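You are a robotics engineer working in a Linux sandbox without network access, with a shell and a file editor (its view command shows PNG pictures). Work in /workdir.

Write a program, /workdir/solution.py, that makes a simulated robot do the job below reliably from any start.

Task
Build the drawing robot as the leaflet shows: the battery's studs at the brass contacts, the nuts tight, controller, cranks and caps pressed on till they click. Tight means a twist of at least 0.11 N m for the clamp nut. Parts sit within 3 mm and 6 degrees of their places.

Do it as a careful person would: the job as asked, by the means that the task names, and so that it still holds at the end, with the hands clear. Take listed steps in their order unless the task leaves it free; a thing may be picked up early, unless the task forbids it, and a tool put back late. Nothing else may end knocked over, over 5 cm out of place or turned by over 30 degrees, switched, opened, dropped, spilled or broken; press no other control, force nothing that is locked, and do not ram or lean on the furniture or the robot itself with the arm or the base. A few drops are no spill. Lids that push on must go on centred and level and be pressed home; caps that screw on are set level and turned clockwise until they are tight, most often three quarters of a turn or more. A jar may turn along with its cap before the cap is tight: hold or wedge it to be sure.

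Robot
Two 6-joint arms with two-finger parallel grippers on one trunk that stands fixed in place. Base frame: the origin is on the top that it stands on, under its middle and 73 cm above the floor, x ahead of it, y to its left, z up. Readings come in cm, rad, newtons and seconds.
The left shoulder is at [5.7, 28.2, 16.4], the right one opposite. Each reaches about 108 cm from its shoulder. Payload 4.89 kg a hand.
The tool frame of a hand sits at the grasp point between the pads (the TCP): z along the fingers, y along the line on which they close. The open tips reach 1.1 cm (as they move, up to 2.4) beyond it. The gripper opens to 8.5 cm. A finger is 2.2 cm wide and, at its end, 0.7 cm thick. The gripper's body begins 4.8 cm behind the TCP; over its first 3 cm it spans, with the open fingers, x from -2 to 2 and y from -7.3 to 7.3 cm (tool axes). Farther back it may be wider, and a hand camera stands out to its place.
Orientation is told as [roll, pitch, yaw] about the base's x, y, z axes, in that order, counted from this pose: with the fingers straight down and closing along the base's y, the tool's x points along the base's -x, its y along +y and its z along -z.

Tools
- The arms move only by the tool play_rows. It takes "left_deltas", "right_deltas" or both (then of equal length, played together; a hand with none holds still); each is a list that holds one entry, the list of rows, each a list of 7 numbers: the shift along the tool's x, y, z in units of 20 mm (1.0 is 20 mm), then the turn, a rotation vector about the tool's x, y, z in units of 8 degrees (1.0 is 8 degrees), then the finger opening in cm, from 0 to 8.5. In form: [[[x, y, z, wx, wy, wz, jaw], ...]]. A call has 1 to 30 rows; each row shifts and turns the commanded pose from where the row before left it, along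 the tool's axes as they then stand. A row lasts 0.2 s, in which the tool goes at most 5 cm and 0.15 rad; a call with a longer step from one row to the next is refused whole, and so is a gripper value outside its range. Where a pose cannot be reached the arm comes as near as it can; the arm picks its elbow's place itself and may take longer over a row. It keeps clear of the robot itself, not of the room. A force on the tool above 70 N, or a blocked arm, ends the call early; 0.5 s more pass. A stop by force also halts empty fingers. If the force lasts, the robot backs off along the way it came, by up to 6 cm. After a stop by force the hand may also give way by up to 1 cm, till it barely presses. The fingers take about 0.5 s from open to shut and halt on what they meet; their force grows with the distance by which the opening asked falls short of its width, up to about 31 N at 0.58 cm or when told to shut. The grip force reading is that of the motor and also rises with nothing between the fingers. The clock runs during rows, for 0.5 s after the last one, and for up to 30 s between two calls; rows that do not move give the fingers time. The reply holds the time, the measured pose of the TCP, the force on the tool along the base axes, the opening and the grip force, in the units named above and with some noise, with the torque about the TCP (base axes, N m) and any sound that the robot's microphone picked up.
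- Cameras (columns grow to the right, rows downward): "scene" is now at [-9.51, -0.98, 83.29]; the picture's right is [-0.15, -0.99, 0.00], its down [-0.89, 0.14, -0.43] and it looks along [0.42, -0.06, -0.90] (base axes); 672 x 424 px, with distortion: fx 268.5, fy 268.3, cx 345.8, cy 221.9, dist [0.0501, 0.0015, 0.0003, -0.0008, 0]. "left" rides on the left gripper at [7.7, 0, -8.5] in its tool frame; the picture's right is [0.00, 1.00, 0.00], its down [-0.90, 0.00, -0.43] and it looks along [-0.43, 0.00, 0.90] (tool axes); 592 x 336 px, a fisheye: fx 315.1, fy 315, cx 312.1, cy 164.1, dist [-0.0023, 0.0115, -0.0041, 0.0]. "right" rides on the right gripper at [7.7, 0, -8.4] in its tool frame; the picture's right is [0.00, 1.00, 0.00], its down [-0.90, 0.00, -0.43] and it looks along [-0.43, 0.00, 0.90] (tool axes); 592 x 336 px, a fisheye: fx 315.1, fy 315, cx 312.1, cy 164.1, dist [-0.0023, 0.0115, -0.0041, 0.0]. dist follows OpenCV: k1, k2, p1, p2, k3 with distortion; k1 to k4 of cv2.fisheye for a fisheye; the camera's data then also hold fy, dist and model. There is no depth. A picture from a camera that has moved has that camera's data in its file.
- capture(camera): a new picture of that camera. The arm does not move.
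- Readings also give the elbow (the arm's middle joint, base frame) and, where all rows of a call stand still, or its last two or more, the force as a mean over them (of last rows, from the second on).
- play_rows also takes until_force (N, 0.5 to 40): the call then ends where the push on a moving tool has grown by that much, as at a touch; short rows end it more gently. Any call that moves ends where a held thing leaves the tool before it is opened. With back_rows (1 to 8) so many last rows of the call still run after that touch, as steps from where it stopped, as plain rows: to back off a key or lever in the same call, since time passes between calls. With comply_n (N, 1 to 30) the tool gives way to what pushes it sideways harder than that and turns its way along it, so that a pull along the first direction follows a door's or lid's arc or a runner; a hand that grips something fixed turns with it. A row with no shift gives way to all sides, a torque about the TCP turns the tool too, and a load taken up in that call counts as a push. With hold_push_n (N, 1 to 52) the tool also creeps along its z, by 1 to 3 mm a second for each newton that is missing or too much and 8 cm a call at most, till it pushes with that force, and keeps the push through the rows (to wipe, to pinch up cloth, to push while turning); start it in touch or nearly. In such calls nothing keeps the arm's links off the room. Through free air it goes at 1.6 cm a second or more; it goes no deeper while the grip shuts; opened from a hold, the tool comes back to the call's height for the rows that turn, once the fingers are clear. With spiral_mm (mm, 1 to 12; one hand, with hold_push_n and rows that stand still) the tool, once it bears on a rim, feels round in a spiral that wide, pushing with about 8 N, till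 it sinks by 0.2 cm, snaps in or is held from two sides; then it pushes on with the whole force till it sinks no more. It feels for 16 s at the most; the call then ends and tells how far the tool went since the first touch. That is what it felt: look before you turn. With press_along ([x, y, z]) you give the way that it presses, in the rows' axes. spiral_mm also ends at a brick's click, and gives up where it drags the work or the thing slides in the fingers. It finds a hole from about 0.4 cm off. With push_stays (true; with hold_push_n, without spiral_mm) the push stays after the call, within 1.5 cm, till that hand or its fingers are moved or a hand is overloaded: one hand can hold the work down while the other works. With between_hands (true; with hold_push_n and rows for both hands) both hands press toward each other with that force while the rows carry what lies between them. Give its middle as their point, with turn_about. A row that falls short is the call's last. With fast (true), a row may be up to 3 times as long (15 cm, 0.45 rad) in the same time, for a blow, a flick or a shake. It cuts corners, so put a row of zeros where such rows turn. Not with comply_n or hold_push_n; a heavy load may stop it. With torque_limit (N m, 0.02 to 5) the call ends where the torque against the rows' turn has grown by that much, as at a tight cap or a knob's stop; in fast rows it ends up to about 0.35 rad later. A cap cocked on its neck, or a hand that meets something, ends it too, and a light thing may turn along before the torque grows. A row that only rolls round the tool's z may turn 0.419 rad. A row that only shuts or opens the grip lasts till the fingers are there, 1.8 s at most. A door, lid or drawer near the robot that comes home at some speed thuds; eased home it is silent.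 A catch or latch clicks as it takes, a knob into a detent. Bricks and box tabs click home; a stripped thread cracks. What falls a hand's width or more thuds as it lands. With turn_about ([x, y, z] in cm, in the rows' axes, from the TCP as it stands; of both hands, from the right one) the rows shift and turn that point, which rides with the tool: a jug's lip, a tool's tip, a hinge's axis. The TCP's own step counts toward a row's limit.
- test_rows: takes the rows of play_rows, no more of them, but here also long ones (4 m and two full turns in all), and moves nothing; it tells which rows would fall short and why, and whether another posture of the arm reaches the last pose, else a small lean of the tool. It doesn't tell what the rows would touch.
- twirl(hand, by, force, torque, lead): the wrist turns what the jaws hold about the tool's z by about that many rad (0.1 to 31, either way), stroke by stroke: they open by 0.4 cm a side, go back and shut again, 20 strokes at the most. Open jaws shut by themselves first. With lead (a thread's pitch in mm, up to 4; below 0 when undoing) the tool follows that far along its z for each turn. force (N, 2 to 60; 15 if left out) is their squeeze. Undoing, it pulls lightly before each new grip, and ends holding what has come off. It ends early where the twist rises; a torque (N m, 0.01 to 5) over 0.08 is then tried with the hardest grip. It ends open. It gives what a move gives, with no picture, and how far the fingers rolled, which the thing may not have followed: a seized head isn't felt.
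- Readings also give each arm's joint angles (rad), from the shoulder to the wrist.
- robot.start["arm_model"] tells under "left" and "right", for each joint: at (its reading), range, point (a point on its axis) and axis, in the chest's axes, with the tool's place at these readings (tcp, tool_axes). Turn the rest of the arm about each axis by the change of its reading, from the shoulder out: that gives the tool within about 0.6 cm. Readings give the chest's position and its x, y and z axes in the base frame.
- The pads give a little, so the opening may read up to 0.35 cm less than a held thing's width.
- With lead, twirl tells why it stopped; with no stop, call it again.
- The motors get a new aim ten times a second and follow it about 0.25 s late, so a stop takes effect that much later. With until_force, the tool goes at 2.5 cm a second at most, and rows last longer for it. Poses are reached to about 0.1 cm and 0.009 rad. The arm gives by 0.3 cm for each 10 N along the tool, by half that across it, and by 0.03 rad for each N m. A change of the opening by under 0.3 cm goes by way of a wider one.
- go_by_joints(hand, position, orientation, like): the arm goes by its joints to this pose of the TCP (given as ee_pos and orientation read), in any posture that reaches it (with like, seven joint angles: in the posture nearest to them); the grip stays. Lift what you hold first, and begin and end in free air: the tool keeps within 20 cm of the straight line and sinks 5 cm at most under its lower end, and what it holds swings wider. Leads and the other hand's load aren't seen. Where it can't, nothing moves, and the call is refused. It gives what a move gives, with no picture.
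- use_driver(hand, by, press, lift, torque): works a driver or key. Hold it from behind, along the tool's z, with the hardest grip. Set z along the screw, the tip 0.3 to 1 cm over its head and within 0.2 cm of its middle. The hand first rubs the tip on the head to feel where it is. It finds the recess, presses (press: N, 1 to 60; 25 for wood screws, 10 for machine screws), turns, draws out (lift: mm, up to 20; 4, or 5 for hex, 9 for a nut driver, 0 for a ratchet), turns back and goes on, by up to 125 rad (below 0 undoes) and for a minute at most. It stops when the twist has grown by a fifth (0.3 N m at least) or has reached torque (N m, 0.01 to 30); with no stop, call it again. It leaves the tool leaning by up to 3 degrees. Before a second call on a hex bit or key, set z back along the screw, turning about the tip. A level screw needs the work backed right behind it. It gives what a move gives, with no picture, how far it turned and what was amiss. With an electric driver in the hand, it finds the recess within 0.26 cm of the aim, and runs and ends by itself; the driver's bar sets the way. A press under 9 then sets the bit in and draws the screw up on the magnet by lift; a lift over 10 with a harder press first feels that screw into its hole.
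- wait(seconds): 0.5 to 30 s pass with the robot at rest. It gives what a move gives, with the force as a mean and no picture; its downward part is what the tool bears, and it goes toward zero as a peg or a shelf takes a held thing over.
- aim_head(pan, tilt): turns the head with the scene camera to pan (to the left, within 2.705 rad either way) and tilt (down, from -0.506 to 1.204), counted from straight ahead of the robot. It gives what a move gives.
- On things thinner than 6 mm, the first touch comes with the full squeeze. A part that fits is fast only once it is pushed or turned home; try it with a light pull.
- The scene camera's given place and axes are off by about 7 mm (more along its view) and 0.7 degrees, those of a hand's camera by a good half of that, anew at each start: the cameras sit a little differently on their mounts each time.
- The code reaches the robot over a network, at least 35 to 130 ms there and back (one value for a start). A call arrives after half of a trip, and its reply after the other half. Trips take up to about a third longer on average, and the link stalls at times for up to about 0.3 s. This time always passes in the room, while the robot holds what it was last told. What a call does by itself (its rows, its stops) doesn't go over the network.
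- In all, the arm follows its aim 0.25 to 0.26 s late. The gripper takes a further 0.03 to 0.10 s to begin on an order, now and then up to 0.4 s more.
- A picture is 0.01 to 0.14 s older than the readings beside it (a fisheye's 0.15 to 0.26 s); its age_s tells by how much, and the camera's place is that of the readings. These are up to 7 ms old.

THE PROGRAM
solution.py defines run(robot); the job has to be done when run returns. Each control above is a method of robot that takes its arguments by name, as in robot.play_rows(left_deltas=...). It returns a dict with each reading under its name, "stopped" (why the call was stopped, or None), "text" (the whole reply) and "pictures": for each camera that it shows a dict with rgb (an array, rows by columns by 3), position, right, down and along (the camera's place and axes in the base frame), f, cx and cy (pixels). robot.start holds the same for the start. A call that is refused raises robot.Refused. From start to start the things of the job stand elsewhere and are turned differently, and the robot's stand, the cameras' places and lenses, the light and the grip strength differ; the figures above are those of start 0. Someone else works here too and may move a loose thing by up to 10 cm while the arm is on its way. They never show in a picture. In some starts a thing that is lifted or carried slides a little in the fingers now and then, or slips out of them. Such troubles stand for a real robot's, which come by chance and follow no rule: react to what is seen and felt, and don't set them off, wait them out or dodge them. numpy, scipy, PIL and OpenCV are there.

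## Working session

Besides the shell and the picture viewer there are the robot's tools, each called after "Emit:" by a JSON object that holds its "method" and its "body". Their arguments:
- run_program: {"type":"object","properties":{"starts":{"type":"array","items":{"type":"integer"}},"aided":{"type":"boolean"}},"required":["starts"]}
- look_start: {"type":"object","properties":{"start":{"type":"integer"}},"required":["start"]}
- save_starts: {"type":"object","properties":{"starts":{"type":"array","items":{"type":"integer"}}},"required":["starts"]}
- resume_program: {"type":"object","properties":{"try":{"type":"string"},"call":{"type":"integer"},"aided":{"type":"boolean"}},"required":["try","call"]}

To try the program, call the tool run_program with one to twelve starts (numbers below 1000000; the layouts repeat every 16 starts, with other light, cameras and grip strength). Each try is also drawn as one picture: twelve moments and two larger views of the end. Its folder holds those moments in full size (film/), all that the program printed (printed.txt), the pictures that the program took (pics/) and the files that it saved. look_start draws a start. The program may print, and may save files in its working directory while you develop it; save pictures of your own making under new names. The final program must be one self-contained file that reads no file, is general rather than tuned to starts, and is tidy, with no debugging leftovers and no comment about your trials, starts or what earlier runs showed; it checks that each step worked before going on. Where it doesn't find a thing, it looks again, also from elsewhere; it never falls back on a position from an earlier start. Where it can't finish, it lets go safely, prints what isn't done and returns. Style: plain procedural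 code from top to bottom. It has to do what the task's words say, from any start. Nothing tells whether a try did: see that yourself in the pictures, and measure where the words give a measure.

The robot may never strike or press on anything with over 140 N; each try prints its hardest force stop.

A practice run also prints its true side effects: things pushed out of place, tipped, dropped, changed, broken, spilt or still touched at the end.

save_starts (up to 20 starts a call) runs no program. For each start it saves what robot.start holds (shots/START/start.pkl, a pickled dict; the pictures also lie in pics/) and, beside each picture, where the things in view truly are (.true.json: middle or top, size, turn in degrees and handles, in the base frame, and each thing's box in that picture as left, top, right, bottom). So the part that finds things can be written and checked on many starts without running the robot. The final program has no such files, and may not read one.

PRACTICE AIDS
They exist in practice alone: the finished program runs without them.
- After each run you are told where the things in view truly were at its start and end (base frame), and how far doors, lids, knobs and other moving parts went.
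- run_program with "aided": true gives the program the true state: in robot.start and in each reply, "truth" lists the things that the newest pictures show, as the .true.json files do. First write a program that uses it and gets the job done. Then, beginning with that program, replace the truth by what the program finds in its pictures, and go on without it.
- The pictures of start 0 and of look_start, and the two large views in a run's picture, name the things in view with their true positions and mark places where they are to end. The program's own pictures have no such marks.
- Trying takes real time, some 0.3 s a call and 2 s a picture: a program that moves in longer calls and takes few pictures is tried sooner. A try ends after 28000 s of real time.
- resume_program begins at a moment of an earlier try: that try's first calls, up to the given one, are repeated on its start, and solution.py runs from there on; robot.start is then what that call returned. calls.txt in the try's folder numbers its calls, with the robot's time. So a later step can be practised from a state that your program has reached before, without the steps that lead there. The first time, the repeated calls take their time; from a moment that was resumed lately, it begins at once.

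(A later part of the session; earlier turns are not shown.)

Emit:
{"method": "run_program", "body": {"starts": [0,1,3], "aided": true}}

```text
start 0: the program ran to its end; ended at 727 s after 411 calls; force stops 0; side effects: none; picture: runs/011_start0/film.png
truly, at the start (base frame, cm): blue servo middle [14.8, -7.1, 3.3], turned 45.0 degrees; blue link middle [4.9, -22.6, 1.4], turned -45.0 degrees; orange servo middle [38.2, 16.3, 3.3], turned 45.0 degrees; orange link middle [53.7, 26.2, 1.4], turned -45.0 degrees; servo bar middle [23.0, -31.5, 1.4], turned 45.0 degrees; elbow spacer middle [53.7, 16.3, 1.4], turned 45.0 degrees; drawing tile middle [52.3, 3.5, 1.5], turned 45.0 degrees; pen carriage middle [58.0, 10.6, 3.9], turned 45.0 degrees; plotter pen middle [62.9, 15.6, 5.6], turned 45.0 degrees; block battery middle [17.0, -26.9, 1.8], turned 135.0 degrees; plotter controller middle [27.2, -20.2, 1.7], turned 45.0 degrees; clamp nut middle [6.7, -13.1, 1.6], turned 45.0 degrees; clamp nut middle [44.2, 24.4, 1.6], turned 45.0 degrees; blue crank middle [19.6, -14.4, 2.3], turned 45.0 degrees; orange crank middle [45.5, 11.5, 2.8], turned 45.0 degrees; blue elbow cap middle [10.3, -18.7, 1.6], turned 45.0 degrees
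truly, at the end (base frame, cm): blue servo middle [26.5, 0.4, 4.2], turned 46.0 degrees; blue link middle [31.5, -5.6, 7.3], turned -1.0 degrees; orange servo middle [30.8, 4.7, 4.2], turned 44.0 degrees; orange link middle [36.9, -0.3, 8.3], turned -88.0 degrees; servo bar middle [27.7, 3.4, 6.0], turned 45.0 degrees; elbow spacer middle [36.7, 5.7, 7.3], turned 13.0 degrees; drawing tile middle [36.8, -5.6, 2.4], turned 45.0 degrees; pen carriage middle [37.1, -5.8, 6.0], turned 89.0 degrees; plotter pen middle [62.9, 15.6, 5.6], turned 45.0 degrees; block battery middle [41.2, -0.7, 2.7], turned 45.0 degrees; plotter controller middle [31.9, -10.0, 2.6], turned 45.0 degrees; clamp nut middle [32.1, 7.7, 7.2], turned -145.0 degrees; clamp nut middle [23.5, -0.9, 7.2], turned 126.0 degrees; blue crank middle [26.3, -2.7, 7.2], turned 47.0 degrees; orange crank middle [33.9, 4.8, 7.7], turned 44.0 degrees; blue elbow cap middle [10.2, -18.7, 1.6], turned 45.0 degrees
Stopped: the pen was not found

start 1: the program ran to its end; ended at 769 s after 457 calls; force stops 0; side effects: dr pen is still touched; picture: runs/011_start1/film.png
truly, at the start (base frame, cm): blue servo middle [42.4, -20.5, 3.3], turned 135.0 degrees; blue link middle [58.0, -30.4, 1.4], turned 45.0 degrees; orange servo middle [19.1, 2.8, 3.3], turned 135.0 degrees; orange link middle [9.2, 18.4, 1.4], turned 45.0 degrees; servo bar middle [66.8, -12.4, 1.4], turned 135.0 degrees; elbow spacer middle [19.1, 18.4, 1.4], turned 135.0 degrees; drawing tile middle [31.8, 17.0, 1.5], turned 135.0 degrees; pen carriage middle [24.7, 22.6, 3.9], turned 135.0 degrees; plotter pen middle [19.8, 27.6, 5.6], turned 135.0 degrees; block battery middle [62.2, -18.4, 1.8], turned -135.0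 degrees; plotter controller middle [55.5, -8.1, 1.7], turned 135.0 degrees; clamp nut middle [48.4, -28.6, 1.6], turned 135.0 degrees; clamp nut middle [11.0, 8.8, 1.6], turned 135.0 degrees; blue crank middle [49.8, -15.8, 2.3], turned 135.0 degrees; orange crank middle [23.8, 10.2, 2.8], turned 135.0 degrees; blue elbow cap middle [54.1, -25.1, 1.6], turned 135.0 degrees
truly, at the end (base frame, cm): blue servo middle [35.0, -8.9, 4.2], turned 134.0 degrees; blue link middle [41.0, -4.2, 7.3], turned 88.0 degrees; orange servo middle [30.7, -4.6, 4.2], turned 135.0 degrees; orange link middle [35.8, 1.1, 9.3], turned 2.0 degrees; servo bar middle [32.0, -7.6, 6.0], turned 135.0 degrees; elbow spacer middle [35.8, 0.9, 2.3], turned -51.0 degrees; drawing tile middle [41.1, 1.4, 2.4], turned -45.0 degrees; pen carriage middle [41.2, 1.3, 6.0], turned 150.0 degrees; plotter pen middle [19.8, 27.5, 5.6], turned 135.0 degrees; block battery middle [36.1, 5.8, 2.7], turned 135.0 degrees; plotter controller middle [45.4, -3.5, 2.6], turned 135.0 degrees; clamp nut middle [36.3, -11.9, 7.2], turned -86.0 degrees; clamp nut middle [27.7, -3.3, 7.2], turned 5.0 degrees; blue crank middle [38.1, -9.2, 7.2], turned 134.0 degrees; orange crank middle [30.5, -1.5, 7.7], turned 134.0 degrees; blue elbow cap middle [54.1, -25.1, 1.6], turned 135.0 degrees
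Stopped: the pen cannot be brought to its place

start 3: the program ran to its end; ended at 740 s after 426 calls; force stops 0; side effects: dr pen is still touched; picture: runs/011_start3/film.png
truly, at the start (base frame, cm): blue servo middle [21.9, 0.0, 3.3], turned 45.0 degrees; blue link middle [12.0, -15.5, 1.4], turned -45.0 degrees; orange servo middle [45.3, 23.3, 3.3], turned 45.0 degrees; orange link middle [60.8, 33.3, 1.4], turned -45.0 degrees; servo bar middle [30.1, -24.4, 1.4], turned 45.0 degrees; elbow spacer middle [60.8, 23.3, 1.4], turned 45.0 degrees; drawing tile middle [59.4, 10.6, 1.5], turned 45.0 degrees; pen carriage middle [65.1, 17.7, 3.9], turned 45.0 degrees; plotter pen middle [70.0, 22.6, 5.6], turned 45.0 degrees; block battery middle [24.0, -19.8, 1.8], turned 135.0 degrees; plotter controller middle [34.3, -13.1, 1.7], turned 45.0 degrees; clamp nut middle [13.8, -6.0, 1.6], turned 45.0 degrees; clamp nut middle [51.3, 31.5, 1.6], turned 45.0 degrees; blue crank middle [26.6, -7.3, 2.3], turned 45.0 degrees; orange crank middle [52.6, 18.6, 2.8], turned 45.0 degrees; blue elbow cap middle [17.3, -11.7, 1.6], turned 45.0 degrees
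truly, at the end (base frame, cm): blue servo middle [33.6, 7.6, 4.2], turned 45.0 degrees; blue link middle [38.0, 1.4, 5.8], turned 1.0 degrees; orange servo middle [37.8, 11.8, 4.3], turned 44.0 degrees; orange link middle [44.2, 7.1, 9.2], turned -86.0 degrees; servo bar middle [34.8, 10.4, 6.0], turned 45.0 degrees; elbow spacer middle [43.7, 13.0, 7.2], turned 14.0 degrees; drawing tile middle [43.9, 1.4, 2.4], turned 45.0 degrees; pen carriage middle [43.6, 1.5, 6.3], turned 76.0 degrees; plotter pen middle [69.8, 22.5, 5.6], turned 44.0 degrees; block battery middle [48.3, 6.4, 2.7], turned 45.0 degrees; plotter controller middle [39.0, -3.0, 2.6], turned 44.0 degrees; clamp nut middle [39.2, 14.8, 7.2], turned -129.0 degrees; clamp nut middle [30.5, 6.2, 7.2], turned 139.0 degrees; blue crank middle [36.4, 2.9, 2.7], turned 45.0 degrees; orange crank middle [41.0, 12.1, 7.7], turned 45.0 degrees; blue elbow cap middle [17.3, -11.7, 1.6], turned 45.0 degrees
Stopped: the pen cannot be brought to its place
```

```bash
cd /workdir/runs/011_start0; ls | head -60; wc log.txt; cut -c1-260 log.txt | head -150
```

```text
calls.txt
cp_112.pkl
cp_124.pkl
cp_134.pkl
cp_146.pkl
cp_156.pkl
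cp_176.pkl
cp_185.pkl
cp_199.pkl
cp_209.pkl
cp_222.pkl
cp_232.pkl
cp_251.pkl
cp_269.pkl
cp_288.pkl
cp_29.pkl
cp_304.pkl
cp_321.pkl
cp_331.pkl
cp_346.pkl
cp_355.pkl
cp_376.pkl
cp_386.pkl
cp_398.pkl
cp_411.pkl
cp_42.pkl
cp_51.pkl
cp_70.pkl
cp_79.pkl
cp_94.pkl
film
film.png
log.txt
pics
printed.txt
solution.py
views.pkl
  326  4941 27117 log.txt
3 8s calib 0.872 [32.934 -1.732] 0.782 [ 0.013  0.118 -0.347] [-0.001 -0.008 -0.003]
5 12s calib 0.864 [32.838 -1.843] 0.781 [ 0.097  0.267 -0.319] [ 0.001 -0.008 -0.004]
7 14s calib 0.847 [32.821 -1.856] 0.785 [ 0.06   0.246 -0.331] [-0.001 -0.006 -0.006]
9 18s calib 0.846 [32.823 -1.851] 0.788 [-0.004  0.233 -0.332] [-0.001 -0.003 -0.008]
11 21s calib 0.846 [32.815 -1.844] 0.793 [-0.048  0.223 -0.322] [-0.002 -0.001 -0.013]
13 23s spot orange crank [1.78, 1.3] [ 15.92   1.37  -0.88 -24.85]
13 23s spot carriage [1.81] [26.48 -9.2  -0.88  0.  ]
13 23s spot tile [1.59] [ 17.44 -10.18  -0.88  -0.18]
13 23s spot orange servo [1.71] [16.49  8.84 -0.88  0.16]
13 23s spot first nut [1.67] [26.49 10.35 -0.88  0.  ]
13 23s spot spacer [1.48] [27.53 -2.16 -0.88  0.  ]
13 23s spot orange cap [1.6] [27.97  3.84 -0.88  0.  ]
15 28s spot bar [1.46] [-28.22 -14.    -0.88  -2.18]
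15 28s spot blue crank [1.57, 1.3] [ -16.22    1.77   -0.88 -154.89]
15 28s spot blue servo [1.61] [-16.74   9.24  -0.88  -0.02]
15 28s spot battery [1.44] [-29.31  -6.28  -0.88  90.48]
15 28s spot second nut [1.5] [-26.87  10.69  -0.88   0.  ]
15 28s spot blue cap [1.45] [-28.3    4.21  -0.88   0.  ]
17 31s spot blue link [1.29] [-34.4   11.22  -0.88 -90.28]
21 35s spot controller [1.81] [-16.92  -8.96  -0.88  -0.33]
23 37s spot orange link [1.72] [ 34.54  10.89  -0.88 -90.15]
29 44s == CHECKPOINT tile
30 46s grasp tile 0.11 False lean 0.0 cam dir 89.822 [0.567 0.483 1.607 2.08  1.571 1.347]
31 46s measured 0.855 [ 17.44 -10.15  -0.88   0.23] 
32 46s test {'stopped': None, 'text': 'every row is in reach', 'every row is in reach': ''}
35 52s settle 1 [-0.009 -0.054 -0.031] 0.003
36 54s closed 5.41 30.3 [0.4, 0.3, 0.2]
37 54s grip tile 1.00 [ 0.006 -0.089  0.002] [ 0.001 -0.    -0.002] free 1.00 [ 0.025 -0.085 -0.004] [-0.001  0.022  0.002]
39 56s grip tile 0.51 [-0.141  0.008 -0.002] [-0.    -0.     0.001] free 0.56 [-0.059 -0.002 -0.091] [-0.006  0.002 -0.004]
39 56s base 0.85 [-0.06 -0.02  0.    0.06]
42 60s settle 1 [-0.031 -0.017  0.011] 0.004
42 60s == CHECKPOINT tile over
42 60s    over off [ 0.03 -0.01  0.74] F [0.3, 0.0, -0.5] T [0.0, 0.01, -0.01] jaw 5.41
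43 62s    touch off [-0.03 -0.11  0.03] F [0.1, -0.3, 0.9] T [0.02, -0.03, -0.01] jaw 5.41
44 62s    push off [ 0.02 -0.1   0.03] F [2.9, -1.2, 5.6] T [-0.01, 0.02, -0.06] jaw 5.41
45 63s    push off [ 0.02 -0.09  0.03] F [1.0, -1.8, 8.1] T [-0.01, 0.07, -0.05] jaw 5.41
46 63s grip tile 0.98 [ 0.153 -0.006  0.001] [ 0. -0.  0.] free 0.91 [ 0.037 -0.022 -0.22 ] [-0.003  0.185 -0.002]
47 64s    eased off [0.   0.07 0.03] F [2.4, -1.4, 2.4] T [0.01, -0.01, -0.07] jaw 5.41
51 68s placed tile 0.97 [-0.04 -5.51  0.03  0.33] goal [ 0.   -5.59  0.   -0.  ]
51 68s == CHECKPOINT battery
52 71s grasp battery 1.227 False lean 7.0 cam dir 0.477 [ 0.265 -0.808  2.621  1.703  1.635  2.611]
53 71s measured 0.913 [-29.04  -6.21  -0.88  89.54] [(np.float64(0.91), -0.0), (np.float64(0.93), -0.28)]
54 71s test {'stopped': None, 'text': "right hand would fall short: row 1 (row 1: the arm would meet the robot's body; short by 0.6 cm and 0.0 rad; no clear posture reaches the last pose from here; it does with the tool turned by [0.0, -0.262, 0.017] rad about
63 82s settle 6 [-0.013 -0.003 -0.708] 0.005
64 83s closed 2.6 30.3 [-0.8, -0.1, 0.2]
65 83s grip battery 0.87 [-0.036 -0.021  0.003] [ 0.    -0.     0.005] free 0.87 [ 0.051 -0.016 -0.14 ] [-0.003  0.013 -0.004]
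68 91s grip battery 0.79 [ 0.079  0.04  -0.01 ] [0.    0.    0.007] free 0.86 [ 0.243  0.086 -0.242] [-0.006  0.047 -0.006]
68 91s base 0.87 [ 0.03 -0.06  0.   -0.16]
70 95s settle 0 [-0.015  0.009 -0.062] 0.009
70 95s == CHECKPOINT battery over
70 95s    over off [ 0.   -0.02  1.81] F [0.4, 1.1, -0.6] T [-0.02, -0.02, 0.01] jaw 2.6
71 97s    touch off [-0.    0.07  0.  ] F [0.6, 1.0, 0.4] T [0.0, -0.01, -0.02] jaw 2.6
72 97s    push off [0.01 0.05 0.  ] F [0.7, 0.8, 5.0] T [-0.04, 0.0, -0.05] jaw 2.6
73 98s    push off [ 0.02  0.06 -0.01] F [-0.5, -1.0, 8.5] T [-0.08, 0.04, 0.01] jaw 2.6
74 98s grip battery 0.80 [ 0.127  0.041 -0.017] [ 0.    -0.    -0.008] free 0.91 [ 0.214  0.054 -0.204] [-0.001  0.013  0.003]
75 99s    eased off [-0.03 -0.08  0.  ] F [0.8, 0.9, 1.2] T [0.0, -0.01, 0.01] jaw 2.6
79 102s placed battery 0.91 [ 6.58 -5.36  0.    0.23] goal [ 6.6  -5.19  0.   -0.  ]
79 102s == CHECKPOINT controller
80 105s grasp controller 0.124 False lean 0.0 cam dir -90.333 [ 0.346 -0.372  2.522  2.15   1.574 -2.007]
81 105s measured 0.807 [-17.03  -8.86  -0.88   0.2 ] [(np.float64(0.81), 1.07), (np.float64(0.76), 0.31)]
82 105s test {'stopped': None, 'text': 'every row is in reach', 'every row is in reach': ''}
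86 111s settle 2 [0.052 0.038 0.017] 0.006
87 112s closed 2.59 31.0 [-0.2, -0.1, 0.3]
88 112s grip controller 0.77 [ 0.006  0.007 -0.001] [0.    0.    0.004] free 0.78 [-0.014  0.019  0.016] [-0.005 -0.015 -0.009]
90 114s grip controller 0.76 [ 0.03   0.059 -0.001] [0.    0.    0.004] free 0.78 [ 0.021  0.072 -0.003] [-0.011 -0.011 -0.006]
90 114s base 0.67 [-0.02 -0.04  0.   -0.1 ]
94 119s settle 2 [ 0.011  0.037 -0.093] 0.005
94 119s == CHECKPOINT controller over
94 119s    over off [-0.03 -0.02  0.99] F [0.2, 0.4, 0.1] T [-0.03, 0.0, 0.01] jaw 2.59
95 119s    TEXT play_rows heard: snap
95 120s    touch off [-0.04  0.01  0.37] F [-0.4, -0.4, -4.9] T [-0.31, 0.06, 0.04] jaw 2.59
96 121s    push off [-0.05 -0.02  0.26] F [-0.4, 0.2, -4.4] T [-0.23, 0.08, 0.03] jaw 2.59
97 122s    push off [-0.04 -0.01  0.2 ] F [0.1, 0.5, -3.4] T [-0.2, 0.01, 0.03] jaw 2.59
98 122s    push off [-0.04  0.02  0.02] F [-2.1, -0.3, -0.9] T [0.0, -0.23, 0.0] jaw 2.59
99 123s    push off [-0.01  0.02 -0.01] F [-2.0, -1.3, 1.3] T [0.06, -0.25, 0.02] jaw 2.59
100 124s    push off [-0.01  0.01 -0.01] F [-1.2, -0.3, 4.8] T [0.03, -0.12, -0.03] jaw 2.59
101 125s    push off [-0.01  0.01 -0.01] F [-2.5, -1.1, 10.4] T [-0.07, 0.01, -0.04] jaw 2.59
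102 126s    push off [ 0.01  0.01 -0.02] F [-7.5, -1.8, 15.3] T [-0.04, -0.11, -0.02] jaw 2.59
103 126s    push off [ 0.01  0.01 -0.02] F [-6.0, -3.1, 20.1] T [-0.02, 0.03, 0.01] jaw 2.59
104 127s    push off [ 0.02  0.02 -0.02] F [-8.3, -2.8, 23.4] T [-0.07, 0.08, 0.0] jaw 2.59
105 128s    push off [ 0.02  0.02 -0.03] F [-9.0, -2.9, 28.8] T [-0.16, 0.16, -0.03] jaw 2.59
106 129s    push off [ 0.02 -0.02 -0.06] F [-7.0, -5.4, 30.2] T [-0.13, 0.17, 0.02] jaw 2.59
107 129s grip controller 0.80 [-0.04  -0.011 -0.003] [ 0.001 -0.     0.002] free 0.80 [-0.03  -0.014 -0.031] [ 0.004 -0.005 -0.001]
108 130s    eased off [ 0.03  0.02 -0.05] F [-1.3, 4.0, 4.8] T [-0.07, 0.02, 0.02] jaw 2.59
112 133s placed controller 0.93 [-6.58 -5.17 -0.05  0.15] goal [-6.6  -5.19  0.   -0.  ]
112 133s == CHECKPOINT orange servo
113 135s grasp orange servo 0.147 False lean 0.0 cam dir -89.839 [ 0.855  0.49   1.543  2.028  1.573 -1.503]
114 135s measured 0.937 [16.62  8.92 -0.88 -0.03] [(np.float64(0.94), 0.66), (np.float64(0.95), 0.12)]
115 135s test {'stopped': None, 'text': 'every row is in reach', 'every row is in reach': ''}
117 140s settle 0 [ 0.075  0.044 -0.084] 0.006
118 141s closed 2.0 30.9 [-0.9, -0.3, 0.6]
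119 141s grip orange servo 0.87 [0.001 0.041 0.002] [-0.    -0.     0.005] free 0.80 [0.011 0.025 0.111] [ 0.003  0.066 -0.001]
121 144s grip orange servo 0.66 [-0.04  -0.006  0.002] [-0.  0. -0.] free 0.67 [-0.054 -0.169  0.058] [0.044 0.019 0.009]
121 144s base 0.90 [ 0.13 -0.04  0.   -0.02]
124 148s settle 1 [ 0.017 -0.035  0.024] 0.003
124 148s == CHECKPOINT orange servo over
124 148s    over off [0.01 0.04 1.48] F [-0.4, 0.3, -1.0] T [0.02, -0.01, 0.01] jaw 2.0
125 150s    touch off [0.08 0.01 0.03] F [-0.1, 1.4, 1.2] T [-0.02, 0.05, 0.01] jaw 2.0
126 150s    push off [0.08 0.05 0.03] F [1.6, -0.9, 3.1] T [0.0, 0.0, 0.0] jaw 2.0
127 151s    push off [0.08 0.05 0.02] F [-1.6, -1.0, 7.7] T [-0.01, 0.09, 0.03] jaw 2.0
128 152s    push off [0.08 0.04 0.02] F [-0.3, 1.1, 10.0] T [0.0, 0.14, 0.0] jaw 2.0
129 152s grip orange servo 0.93 [ 0.059 -0.015 -0.   ] [-0. -0.  0.] free 0.84 [ 0.035 -0.015  0.034] [-0.002  0.012  0.   ]
130 153s    eased off [ 0.1  -0.03  0.03] F [2.6, 1.4, 4.4] T [0.04, 0.0, 0.07] jaw 2.0
134 156s placed orange servo 0.95 [ 3.05  5.96  0.03 -0.41] goal [ 3.    6.01  0.   -0.  ]
134 156s == CHECKPOINT blue servo
135 158s grasp blue servo 0.092 False lean 0.0 cam dir -90.017 [ 0.934 -0.246  2.382  2.138  1.569 -1.422]
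136 158s measured 0.591 [-16.36   9.13  -0.88   0.07] [(np.float64(0.59), 1.17), (np.float64(0.55), 0.12)]
137 158s test {'stopped': None, 'text': 'every row is in reach', 'every row is in reach': ''}
140 163s settle 1 [-0.062  0.03  -0.034] 0.003
141 164s closed 2.01 30.7 [0.0, 0.8, 0.4]
142 164s grip blue servo 0.59 [-0.091  0.034 -0.   ] [-0.    -0.     0.011] free 0.77 [-0.053 -0.002  0.133] [ 0.012  0.061 -0.001]
144 166s grip blue servo 0.69 [0.048 0.034 0.001] [-0.    -0.     0.008] free 0.89 [-0.009  0.005  0.156] [ 0.013  0.015 -0.003]
144 166s base 0.86 [ 0.06 -0.01  0.   -0.02]
146 170s settle 0 [ 0.007  0.043 -0.138] 0.005
146 170s == CHECKPOINT blue servo over
146 170s    over off [-0.04 -0.03  1.64] F [-0.3, 0.5, 0.3] T [0.0, 0.0, 0.01] jaw 2.01
147 172s    touch off [0.05 0.03 0.04] F [0.4, 0.0, 1.2] T [0.05, 0.01, 0.02] jaw 2.01
148 173s    push off [0.04 0.03 0.03] F [3.0, -1.5, 2.0] T [-0.06, -0.11, 0.02] jaw 2.01
149 174s    push off [0.05 0.03 0.03] F [0.0, -1.2, 5.8] T [-0.13, 0.0, 0.01] jaw 2.01
150 174s    push off [0.07 0.03 0.02] F [-0.9, -1.7, 11.0] T [-0.17, -0.03, 0.02] jaw 2.01
151 174s grip blue servo 0.84 [ 0.044 -0.006 -0.   ] [-0.     0.    -0.002] free 0.83 [0.025 0.001 0.026] [-0.006  0.01   0.   ]
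152 175s    eased off [ 0.02 -0.01  0.04] F [0.4, 1.0, 0.0] T [-0.02, -0.04, 0.03] jaw 2.01
156 178s placed blue servo 0.96 [-2.93  6.03  0.04  0.27] goal [-3.    6.01  0.   -0.  ]
156 178s == CHECKPOINT bar
157 182s grasp bar 1.151 False lean 7.0 cam dir 177.825 [-0.045 -0.75   2.634  1.799  1.663 -0.794]
158 182s measured 0.757 [-28.12 -13.8   -0.88   0.34] 
159 182s test {'stopped': None, 'text': "right hand would fall short: row 1 (row 1: the arm would meet the robot's body; short by 0.4 cm and 0.0 rad; no clear posture reaches the last pose from here; it does with the tool turned by [-0.262, 0.0, 0.017] rad abo
168 192s settle 6 [-0.12  -0.023 -0.391] 0.004
169 193s closed 1.82 30.7 [0.3, 0.3, 0.0]
170 193s grip bar 0.60 [-0.012 -0.074 -0.001] [0.   0.   0.01] free 0.62 [-0.004 -0.04  -0.328] [ 0.002 -0.018 -0.013]
172 196s grip bar 0.99 [0.03  0.046 0.001] [-0.     0.     0.002] free 0.99 [ 0.04   0.042 -0.185] [ 0.001  0.005 -0.002]
172 196s base 0.75 [ 0.03 -0.03  0.    0.06]
176 200s settle 2 [0.006 0.043 0.06 ] 0.006
176 200s == CHECKPOINT bar over
176 200s    over off [-0.03 -0.03  1.99] F [-0.3, -0.2, 0.6] T [-0.04, -0.02, 0.02] jaw 1.82
177 202s    touch off [ 0.04 -0.06  0.07] F [-0.5, -1.0, 1.4] T [0.05, -0.06, 0.01] jaw 1.82
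178 202s    push off [ 0.05 -0.06  0.07] F [0.4, -0.7, 3.8] T [0.03, 0.0, -0.02] jaw 1.82
179 203s    push off [ 0.06 -0.06  0.07] F [-1.2, -1.3, 9.6] T [-0.1, 0.06, 0.01] jaw 1.82
180 203s grip bar 0.90 [-0.011  0.019 -0.003] [ 0.     0.    -0.003] free 0.97 [ 0.003  0.014 -0.207] [0.001 0.013 0.002]
181 204s    eased off [ 0.1  -0.04  0.07] F [-0.7, -0.3, 3.3] T [0.12, -0.14, -0.02] jaw 1.82
185 207s placed bar 0.88 [ 0.03  7.22  3.67 -0.32] goal [ 0.    7.25  3.6  -0.  ]
185 207s == CHECKPOINT first nut
186 212s grasp first nut 0.153 False lean 0.0 cam dir -180.0 [0.878 0.733 1.175 1.902 1.573 0.086]
187 212s measured 0.568 [26.57 10.27 -0.88  0.  ] 
188 212s test {'stopped': None, 'text': 'every row is in reach', 'every row is in reach': ''}
191 217s settle 1 [ 0.012  0.056 -0.007] 0.005
192 218s closed 2.27 30.6 [0.2, 0.5, 0.7]
193 218s grip first nut 0.44 [-0.068 -0.013  0.   ] [ 0.  0. -0.] free 0.40 [-0.057  0.025 -0.039] [0.    0.002 0.   ]
195 221s grip first nut 0.54 [-0.037 -0.11  -0.   ] [-0.  0. -0.] free 0.68 [-0.33  -0.001  0.302] [0.001 0.007 0.   ]
195 221s base 0.67 [ 0.05  0.02  0.   -0.02]
```

View /workdir/runs/011_start0/film.png

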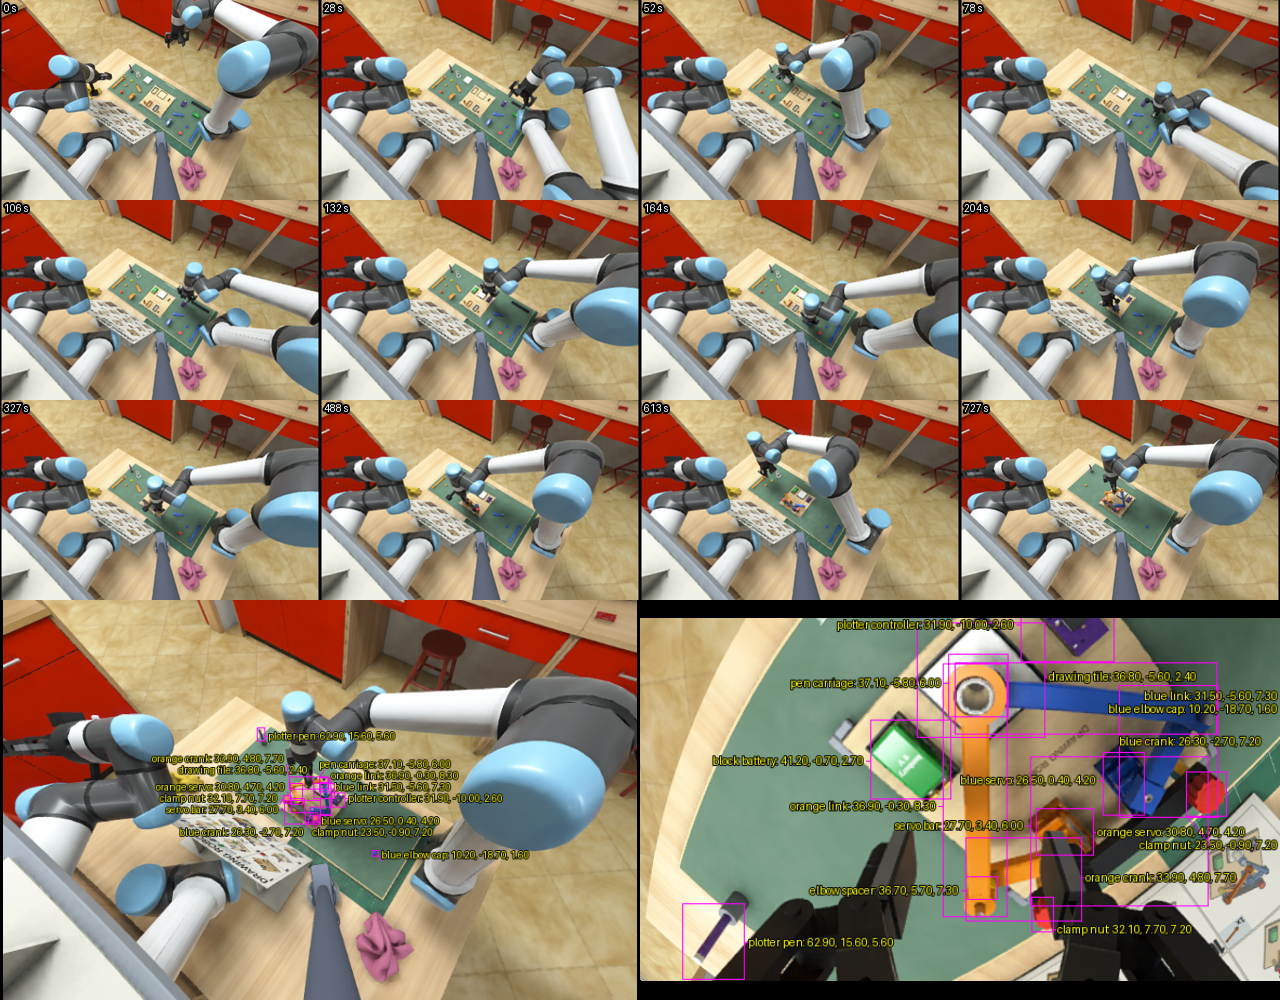

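```bash
cd /workdir/runs/011_start0; sed -n '151,326p' log.txt | grep -v "test {'stopped': None, 'text': 'every" | cut -c1-330; grep "would fall short" log.txt | cut -c1-700
```

```text
199 225s settle 2 [ 0.038 -0.012 -0.08 ] 0.0
199 225s == CHECKPOINT first nut over
199 225s    over off [-0.02  0.04  1.13] F [-0.3, 0.5, 0.6] T [0.0, -0.02, 0.0] jaw 2.27
200 226s    touch off [-0.02 -0.06  0.52] F [2.7, -0.7, -2.3] T [-0.01, -0.01, 0.01] jaw 2.21
201 227s    lean off [-0.03 -0.06  0.51] F [2.8, -4.3, 0.0] T [-0.02, 0.0, -0.03] jaw 2.21
202 227s    TEXT twirl fingers rolled: 9.006 | strokes: 5
202 263s    twirl off [0.31 0.02 0.25] F [-0.9, 0.2, 0.0] T [0.01, 0.0, -0.03] jaw 3.41
203 263s    TEXT twirl fingers rolled: 9.006 | strokes: 4
203 291s    twirl off [-0.07  0.04  0.09] F [-0.6, 0.9, 0.4] T [0.01, 0.04, -0.01] jaw 3.41
204 291s    TEXT twirl fingers rolled: 9.006 | strokes: 4
204 327s    twirl off [-0.07 -0.1   0.15] F [0.3, 0.7, -0.6] T [-0.02, -0.01, 0.0] jaw 3.41
205 327s    TEXT twirl fingers rolled: 9.006 | strokes: 4
205 362s    twirl off [ 0.01 -0.14  0.02] F [-0.2, -0.3, -1.0] T [0.01, 0.02, 0.02] jaw 3.41
209 365s placed first nut 0.70 [ -6.14   7.25   4.62 -83.02] goal [-6.1   7.25  4.6  -0.  ]
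209 365s == CHECKPOINT second nut
210 371s grasp second nut 0.093 False lean 0.0 cam dir 105.0 [ 1.065 -0.457  2.562  2.105  1.567  1.585]
211 371s measured 0.614 [-26.44  10.7   -0.88   0.  ] 
215 376s settle 1 [-0.044 -0.079 -0.017] 0.005
216 377s closed 2.15 30.8 [0.3, -0.7, 0.0]
217 377s grip second nut 0.44 [ 0.001 -0.047  0.   ] [ 0. -0.  0.] free 0.44 [-0.009 -0.047 -0.019] [-0.001  0.    -0.   ]
219 382s grip second nut 0.42 [-0.027 -0.017  0.   ] [-0.  0.  0.] free 0.48 [-0.208  0.057  0.181] [ 0.001  0.004 -0.   ]
219 382s base 0.85 [ 0.01 -0.01  0.   -0.02]
222 385s settle 1 [0.023 0.01  0.021] 0.004
222 385s == CHECKPOINT second nut over
222 385s    over off [-0.02  0.01  1.03] F [0.3, -0.8, -0.1] T [-0.02, 0.0, -0.01] jaw 2.15
223 386s    touch off [ 0.05 -0.09  0.54] F [4.5, 1.1, -1.6] T [0.04, -0.04, -0.01] jaw 2.15
224 387s    lean off [ 0.07 -0.09  0.5 ] F [2.2, 0.7, -0.7] T [0.02, -0.02, -0.03] jaw 2.15
225 387s    TEXT twirl fingers rolled: 9.006 | strokes: 5
225 423s    twirl off [ 0.16 -0.13  0.41] F [0.3, -0.2, 0.2] T [0.01, -0.02, 0.0] jaw 3.42
226 423s    TEXT twirl fingers rolled: 9.006 | strokes: 4
226 451s    twirl off [ 0.06 -0.01  0.21] F [0.6, -0.5, -0.3] T [-0.01, -0.04, 0.0] jaw 3.42
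227 451s    TEXT twirl fingers rolled: 9.006 | strokes: 4
227 488s    twirl off [ 0.04 -0.06  0.16] F [-0.1, -0.5, -0.3] T [0.04, 0.03, 0.05] jaw 3.42
228 488s    TEXT twirl fingers rolled: 9.006 | strokes: 4
228 524s    twirl off [ 0.02 -0.16  0.11] F [1.1, 0.6, -0.1] T [0.02, 0.01, 0.0] jaw 3.42
232 527s placed second nut 0.61 [ 6.11  7.22  4.71 -9.11] goal [ 6.1   7.25  4.6  -0.  ]
232 527s == CHECKPOINT orange crank
233 530s grasp orange crank 0.229 False lean 0.0 cam dir 155.149 [0.735 0.503 1.571 2.072 1.571 0.37 ]
234 530s measured 0.827 [ 15.99   1.37  -0.88 -25.07] [(np.float64(0.83), 0.07), (np.float64(0.62), 0.13)]
238 535s settle 1 [0.007 0.081 0.029] 0.002
239 536s closed 1.4 30.5 [-0.6, 1.0, 1.1]
240 536s grip orange crank 0.86 [-0.039 -0.061  0.   ] [0.    0.    0.002] free 0.91 [-0.039 -0.057 -0.006] [-0.004  0.002 -0.003]
242 539s grip orange crank 0.97 [ 0.037 -0.013 -0.   ] [ 0.    -0.     0.004] free 0.97 [ 0.036 -0.012 -0.002] [-0.002 -0.001 -0.004]
242 539s base 0.87 [ 0.01 -0.03  0.    0.05]
251 547s settle 6 [-0.053 -0.038  0.003] 0.005
251 547s == CHECKPOINT orange crank over
251 547s    over off [-0.01  0.1   1.14] F [0.7, -0.7, 0.4] T [-0.01, -0.03, -0.02] jaw 1.4
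252 547s    TEXT play_rows heard: snap
252 548s    touch off [-0.03 -0.   -0.04] F [-0.8, -0.6, -0.3] T [0.0, -0.06, -0.03] jaw 1.4
253 549s    push off [-0.02 -0.01 -0.05] F [-0.3, -0.4, 0.2] T [-0.03, 0.01, -0.01] jaw 1.4
254 550s    push off [-0.02  0.   -0.05] F [-0.2, 0.5, 3.0] T [-0.02, -0.01, -0.03] jaw 1.4
255 550s    push off [-0.01  0.03 -0.06] F [1.2, -1.1, 7.0] T [-0.1, 0.05, 0.01] jaw 1.4
256 551s    push off [-0.    0.02 -0.08] F [-1.6, -1.3, 10.7] T [-0.2, 0.14, -0.02] jaw 1.4
257 552s    push off [ 0.    0.02 -0.09] F [-1.4, -0.7, 14.6] T [-0.14, 0.18, -0.04] jaw 1.4
258 553s    push off [-0.    0.02 -0.1 ] F [-0.4, 0.6, 16.9] T [-0.15, 0.16, 0.02] jaw 1.4
259 554s    push off [ 0.01  0.03 -0.11] F [0.9, -1.4, 18.6] T [-0.14, 0.19, 0.0] jaw 1.4
260 554s    push off [ 0.03  0.03 -0.13] F [0.6, -0.7, 21.0] T [-0.14, 0.16, 0.01] jaw 1.4
261 555s    push off [ 0.07  0.04 -0.16] F [-0.2, -0.6, 24.5] T [-0.19, 0.19, -0.02] jaw 1.4
262 556s    push off [ 0.13  0.1  -0.2 ] F [-0.3, -0.7, 27.7] T [-0.18, 0.15, -0.06] jaw 1.4
263 556s    push off [ 0.15  0.1  -0.21] F [-1.1, -0.4, 31.1] T [-0.15, 0.15, -0.03] jaw 1.4
264 556s grip orange crank 0.79 [0.112 0.04  0.   ] [ 0.     0.    -0.001] free 0.82 [0.034 0.038 0.028] [0.002 0.006 0.001]
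265 557s    eased off [ 0.02  0.13 -0.21] F [1.1, 3.6, 8.3] T [0.13, -0.14, -0.09] jaw 1.4
269 561s placed orange crank 0.93 [  3.2    4.93   3.81 -25.87] goal [  3.04   4.96   4.03 -25.41]
269 561s == CHECKPOINT blue crank
270 563s grasp blue crank 0.202 False lean 0.0 cam dir -154.892 [ 0.677 -0.353  2.512  2.159  1.573 -0.559]
271 563s measured 0.394 [ -15.98    1.66   -0.88 -154.01] [(np.float64(0.39), 0.28), (np.float64(0.33), -0.16)]
273 566s spot blue crank [1.32] [-20.93  -0.59  -0.88  24.78]
274 568s grasp blue crank 0.104 False lean 0.0 cam dir -155.219 [ 0.654 -0.389  2.52   2.131  1.573 -0.567]
275 568s measured 0.667 [ -15.96    1.65   -0.88 -154.87] [(np.float64(0.44), -0.19), (np.float64(0.67), 0.34)]
275 568s spot blue crank [1.48] [ -15.96    1.65   -0.88 -154.96]
276 570s grasp blue crank 0.007 False lean 0.0 cam dir -154.961 [ 0.66  -0.36   2.512  2.159  1.567 -0.571]
277 570s measured 0.628 [ -15.94    1.64   -0.88 -155.25] [(np.float64(0.63), 0.4), (np.float64(0.47), -0.12)]
281 576s settle 1 [-0.008  0.061 -0.041] 0.006
282 577s closed 1.4 31.0 [1.2, -0.4, 0.0]
283 577s grip blue crank 0.77 [ 0.007 -0.003 -0.001] [0.    0.    0.003] free 0.73 [ 0.019 -0.018 -0.08 ] [ 0.008 -0.009 -0.002]
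285 579s grip blue crank 1.00 [ 0.077 -0.035 -0.002] [-0.    -0.    -0.006] free 1.00 [ 0.131 -0.012 -0.098] [-0.007  0.01   0.002]
285 579s base 0.71 [ 0.04  0.09  0.   -0.03]
288 582s settle 1 [ 0.016 -0.042 -0.083] 0.006
288 582s == CHECKPOINT blue crank over
288 582s    over off [-0.03 -0.03  1.23] F [-0.1, 0.0, 0.5] T [0.0, -0.01, -0.02] jaw 1.4
289 582s    TEXT play_rows heard: snap
289 583s    touch off [ 0.04  0.03 -0.02] F [0.0, 0.9, -0.2] T [-0.06, -0.01, -0.02] jaw 1.4
290 584s    push off [ 0.05 -0.01 -0.03] F [1.4, -0.8, 2.1] T [-0.02, -0.13, -0.04] jaw 1.4
291 585s    push off [ 0.05  0.01 -0.05] F [-1.2, -1.9, 8.2] T [-0.04, -0.1, -0.02] jaw 1.4
292 585s    push off [ 0.02  0.01 -0.06] F [-1.1, -2.4, 10.4] T [-0.01, -0.12, -0.04] jaw 1.4
293 586s    push off [-0.01 -0.02 -0.06] F [0.1, -4.3, 13.0] T [0.02, -0.13, 0.0] jaw 1.4
294 587s    push off [-0.03 -0.   -0.08] F [-3.0, -4.4, 19.2] T [-0.01, -0.02, 0.0] jaw 1.4
295 588s    push off [-0.04 -0.   -0.09] F [-2.0, -5.6, 21.4] T [0.01, -0.04, 0.02] jaw 1.4
296 588s    push off [-0.04  0.   -0.1 ] F [-4.4, -5.2, 24.4] T [-0.05, -0.01, -0.01] jaw 1.4
297 589s    push off [-0.01  0.01 -0.14] F [-3.8, -7.3, 29.4] T [-0.14, 0.11, 0.03] jaw 1.4
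298 590s    push off [-0.02  0.01 -0.2 ] F [-5.3, -7.4, 31.7] T [-0.12, 0.11, 0.02] jaw 1.4
299 590s grip blue crank 0.81 [-0.045  0.005 -0.001] [-0.    -0.    -0.004] free 1.00 [ 0.007  0.031 -0.243] [ 0.004 -0.012 -0.001]
300 591s    eased off [-0.04 -0.03 -0.17] F [1.4, -1.4, 6.0] T [-0.08, -0.13, -0.07] jaw 1.4
304 594s placed blue crank 0.80 [  -2.83    5.14    3.87 -154.48] goal [  -2.93    5.03    4.04 -154.73]
304 594s == CHECKPOINT spacer
305 612s grasp spacer 0.19 False lean 0.0 cam dir -180.0 [ 0.703  0.702  1.241  1.941  1.576 -0.084]
306 612s measured 0.727 [27.44 -2.21 -0.88  0.  ] 
310 617s settle 1 [ 0.06   0.011 -0.028] 0.004
311 618s closed 1.84 31.1 [-0.3, -1.1, 0.2]
312 618s grip spacer 0.90 [-0.162 -0.004 -0.001] [0. 0. 0.] free 0.93 [-0.116 -0.007 -0.069] [-0.001  0.004 -0.   ]
314 620s grip spacer 1.00 [-0.027 -0.013 -0.001] [ 0. -0.  0.] free 1.00 [ 0.062 -0.013 -0.119] [ 0.    -0.002  0.   ]
314 620s base 0.86 [ 0.1  -0.01  0.    0.04]
321 626s settle 5 [-0.027 -0.025 -0.048] 0.004
321 626s == CHECKPOINT spacer over
321 626s    over off [0.03 0.03 3.25] F [-0.5, 0.5, -0.4] T [0.01, 0.02, 0.0] jaw 1.84
322 629s    touch off [ 0.13  0.04 -0.06] F [-0.2, 1.4, 0.3] T [0.0, -0.01, 0.0] jaw 1.8
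323 630s    push off [ 0.08  0.07 -0.06] F [1.3, 0.5, 2.5] T [-0.03, -0.04, -0.02] jaw 1.8
324 630s    push off [ 0.12  0.09 -0.16] F [1.1, 2.5, 6.2] T [-0.02, -0.02, -0.05] jaw 1.8
325 631s    push off [ 0.16  0.13 -0.21] F [-0.2, 1.1, 8.6] T [-0.07, 0.0, -0.02] jaw 1.8
326 631s grip spacer 0.00 [-0.  0. -0.] [-0. -0.  0.] free 0.00 [-0.  0. -0.] [ 0.  0. -0.]
327 632s    eased off [ 0.14  0.09 -0.18] F [0.3, 2.3, 4.9] T [-0.04, 0.02, 0.0] jaw 1.8
331 635s placed spacer 0.96 [  8.15   2.41   4.63 -30.6 ] goal [  8.15   2.53   4.81 -45.44]
331 635s == CHECKPOINT carriage
332 651s grasp carriage 0.117 False lean 0.0 cam dir 120.0 [0.606 0.656 1.276 1.927 1.573 0.862]
333 651s measured 0.919 [26.42 -9.19 -0.88  0.  ] 
337 656s settle 1 [ 0.033 -0.08   0.003] 0.005
338 658s closed 2.46 31.1 [-0.8, 0.0, 1.1]
339 658s grip carriage 0.78 [-0.019 -0.076  0.001] [-0.  0. -0.] free 0.82 [-0.052 -0.103  0.024] [ 0.007 -0.007 -0.   ]
341 660s grip carriage 0.91 [0.078 0.076 0.001] [-0.  0. -0.] free 0.93 [-0.016  0.062  0.067] [ 0.004 -0.007 -0.   ]
341 660s base 0.85 [ 0.01  0.04  0.   -0.09]
346 666s settle 3 [0.043 0.007 0.09 ] 0.004
346 666s == CHECKPOINT carriage over
346 666s    over off [-0.04 -0.01  0.31] F [-0.2, 0.2, 0.9] T [0.03, 0.01, -0.03] jaw 2.46
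347 667s    touch off [-0.04  0.12 -0.03] F [0.4, 0.5, 0.5] T [0.04, 0.01, -0.03] jaw 2.46
348 668s    push off [-0.04  0.13 -0.04] F [-0.8, -0.2, 3.1] T [0.01, -0.01, -0.01] jaw 2.46
349 669s    push off [-0.03  0.13 -0.04] F [-1.4, -2.3, 8.1] T [-0.01, 0.08, 0.02] jaw 2.46
350 669s grip carriage 0.39 [-0.015 -0.065 -0.   ] [-0. -0.  0.] free 0.41 [-0.031 -0.047 -0.018] [-0.004 -0.008 -0.   ]
351 670s    eased off [-0.02  0.14 -0.03] F [-0.2, 0.7, 0.1] T [0.03, -0.02, 0.02] jaw 2.46
355 673s placed carriage 0.88 [ 0.12 -5.62  1.2  44.52] goal [  0.05  -5.64   1.23 -45.44]
355 673s == CHECKPOINT blue link
356 676s grasp blue link 1.922 False lean 12.0 cam dir -90.282 [ 1.171 -0.696  2.627  1.852  1.766 -1.182]
357 676s measured 0.553 [-34.47  11.32  -0.88 -90.04] 
358 676s test {'stopped': None, 'text': "right hand would fall short: row 1 (row 1: the arm would meet the robot's body; short by 0.3 cm and 0.0 rad; no clear posture reaches the last pose from here; it does with the tool turned by [0.175, -0.175, 0.052] rad about the base axes)", 'right hand would fall short': "row 1 (row 1: th
367 686s settle 6 [-0.017  0.027 -0.324] 0.003
368 687s closed 1.2 31.1 [-0.1, 0.2, -0.4]
369 687s grip blue link 0.41 [0.026 0.081 0.005] [-0.  0.  0.] free 0.42 [ 0.04   0.086 -0.097] [-0.008 -0.009 -0.002]
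371 690s grip blue link 0.84 [-0.072 -0.04  -0.015] [-0.     0.     0.002] free 0.83 [-0.053 -0.038 -0.15 ] [ 0.    -0.015 -0.002]
371 690s base 0.75 [ 0.03  0.1   0.   -0.01]
376 694s settle 3 [-0.03  -0.016  0.04 ] 0.005
376 694s == CHECKPOINT blue link over
376 694s    over off [0.03 0.02 2.36] F [0.0, -0.1, -0.1] T [-0.01, 0.02, 0.01] jaw 1.2
377 696s    touch off [ 0.05 -0.05  0.05] F [-1.0, -0.2, 0.7] T [0.01, 0.03, 0.02] jaw 1.2
378 697s    push off [ 0.06 -0.04  0.08] F [-0.3, 0.4, 1.8] T [-0.04, -0.09, 0.01] jaw 1.2
379 698s    push off [ 0.06 -0.04  0.08] F [-1.0, -0.2, 5.0] T [-0.04, -0.09, 0.03] jaw 1.2
380 699s    push off [ 0.06 -0.05  0.07] F [-1.8, -2.3, 8.4] T [-0.06, -0.06, 0.07] jaw 1.2
381 699s grip blue link 0.91 [0.015 0.059 0.003] [ 0.    -0.     0.008] free 0.92 [ 0.028  0.06  -0.086] [ 0.003 -0.006 -0.007]
382 700s    eased off [ 0.08 -0.09  0.08] F [-0.8, -0.5, 3.3] T [-0.02, -0.11, 0.04] jaw 1.2
386 702s placed blue link 0.92 [ -7.81   2.65   4.96 -46.15] goal [ -7.78   2.76   4.87 -46.69]
386 702s == CHECKPOINT orange link
387 706s grasp orange link 0.281 False lean 0.0 cam dir -90.146 [ 0.798  0.913  0.853  1.766  1.571 -1.566]
388 706s measured 0.869 [ 34.6   10.77  -0.88 -90.  ] 
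392 711s settle 1 [-0.013  0.014  0.02 ] 0.002
393 712s closed 1.19 30.4 [0.6, 0.3, -0.2]
394 712s grip orange link 0.86 [ 0.014  0.061 -0.   ] [-0.     0.     0.002] free 0.85 [ 0.002  0.066 -0.126] [-0.001 -0.013 -0.002]
396 715s grip orange link 0.82 [ 0.068 -0.043 -0.002] [ 0.    -0.001  0.001] free 0.81 [ 0.075 -0.05  -0.108] [ 0.007 -0.005 -0.001]
396 715s base 0.88 [ 0.1  -0.01  0.    0.06]
398 717s settle 0 [ 0.001 -0.027 -0.047] 0.006
398 717s == CHECKPOINT orange link over
398 717s    over off [-0.03 -0.    2.45] F [-0.5, -0.5, -0.4] T [0.01, 0.01, 0.01] jaw 1.19
399 718s    touch off [ 0.09 -0.    1.18] F [-0.1, -0.2, 0.2] T [0.0, 0.0, 0.02] jaw 1.19
400 719s    push off [0.06 0.01 1.1 ] F [-0.2, 0.1, -0.1] T [-0.05, 0.03, -0.02] jaw 1.19
401 720s    push off [0.06 0.03 1.11] F [-0.6, 0.3, 3.2] T [-0.12, -0.03, 0.03] jaw 1.19
402 721s    push off [0.06 0.04 1.02] F [-1.1, 1.1, 5.3] T [-0.27, 0.01, -0.07] jaw 1.19
403 722s    push off [0.12 0.02 0.88] F [-0.3, 2.0, 6.6] T [-0.32, -0.03, -0.02] jaw 1.19
404 722s    push off [0.13 0.03 0.82] F [-0.7, 0.5, 7.1] T [-0.32, -0.07, -0.02] jaw 1.19
405 723s    push off [0.06 0.06 0.72] F [-1.6, -1.2, 10.5] T [-0.33, -0.02, 0.0] jaw 1.19
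406 723s grip orange link 0.44 [-0.176 -0.01  -0.   ] [-0.    -0.    -0.007] free 0.71 [-0.037  0.036 -0.161] [ 0.032  0.029 -0.005]
407 724s    eased off [-0.1   0.04  0.76] F [-1.0, -1.3, 2.3] T [-0.19, 0.01, -0.01] jaw 1.19
411 727s placed orange link 0.68 [   8.05    2.57    6.57 -133.05] goal [   8.17    2.55    5.81 -134.58]
411 727s == CHECKPOINT pen
54 71s test {'stopped': None, 'text': "right hand would fall short: row 1 (row 1: the arm would meet the robot's body; short by 0.6 cm and 0.0 rad; no clear posture reaches the last pose from here; it does with the tool turned by [0.0, -0.262, 0.017] rad about the base axes)", 'right hand would fall short': "row 1 (row 1: the arm would meet the robot's body; short by 0.6 cm and 0.0 rad; no clear posture reaches the last pose from here; it does with the tool turned by [0.0, -0.262, 0.017] rad about the base axes)"}
159 182s test {'stopped': None, 'text': "right hand would fall short: row 1 (row 1: the arm would meet the robot's body; short by 0.4 cm and 0.0 rad; no clear posture reaches the last pose from here; it does with the tool turned by [-0.262, 0.0, 0.017] rad about the base axes)", 'right hand would fall short': "row 1 (row 1: the arm would meet the robot's body; short by 0.4 cm and 0.0 rad; no clear posture reaches the last pose from here; it does with the tool turned by [-0.262, 0.0, 0.017] rad about the base axes)"}
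358 676s test {'stopped': None, 'text': "right hand would fall short: row 1 (row 1: the arm would meet the robot's body; short by 0.3 cm and 0.0 rad; no clear posture reaches the last pose from here; it does with the tool turned by [0.175, -0.175, 0.052] rad about the base axes)", 'right hand would fall short': "row 1 (row 1: the arm would meet the robot's body; short by 0.3 cm and 0.0 rad; no clear posture reaches the last pose from here; it does with the tool turned by [0.175, -0.175, 0.052] rad about the base axes)"}
```

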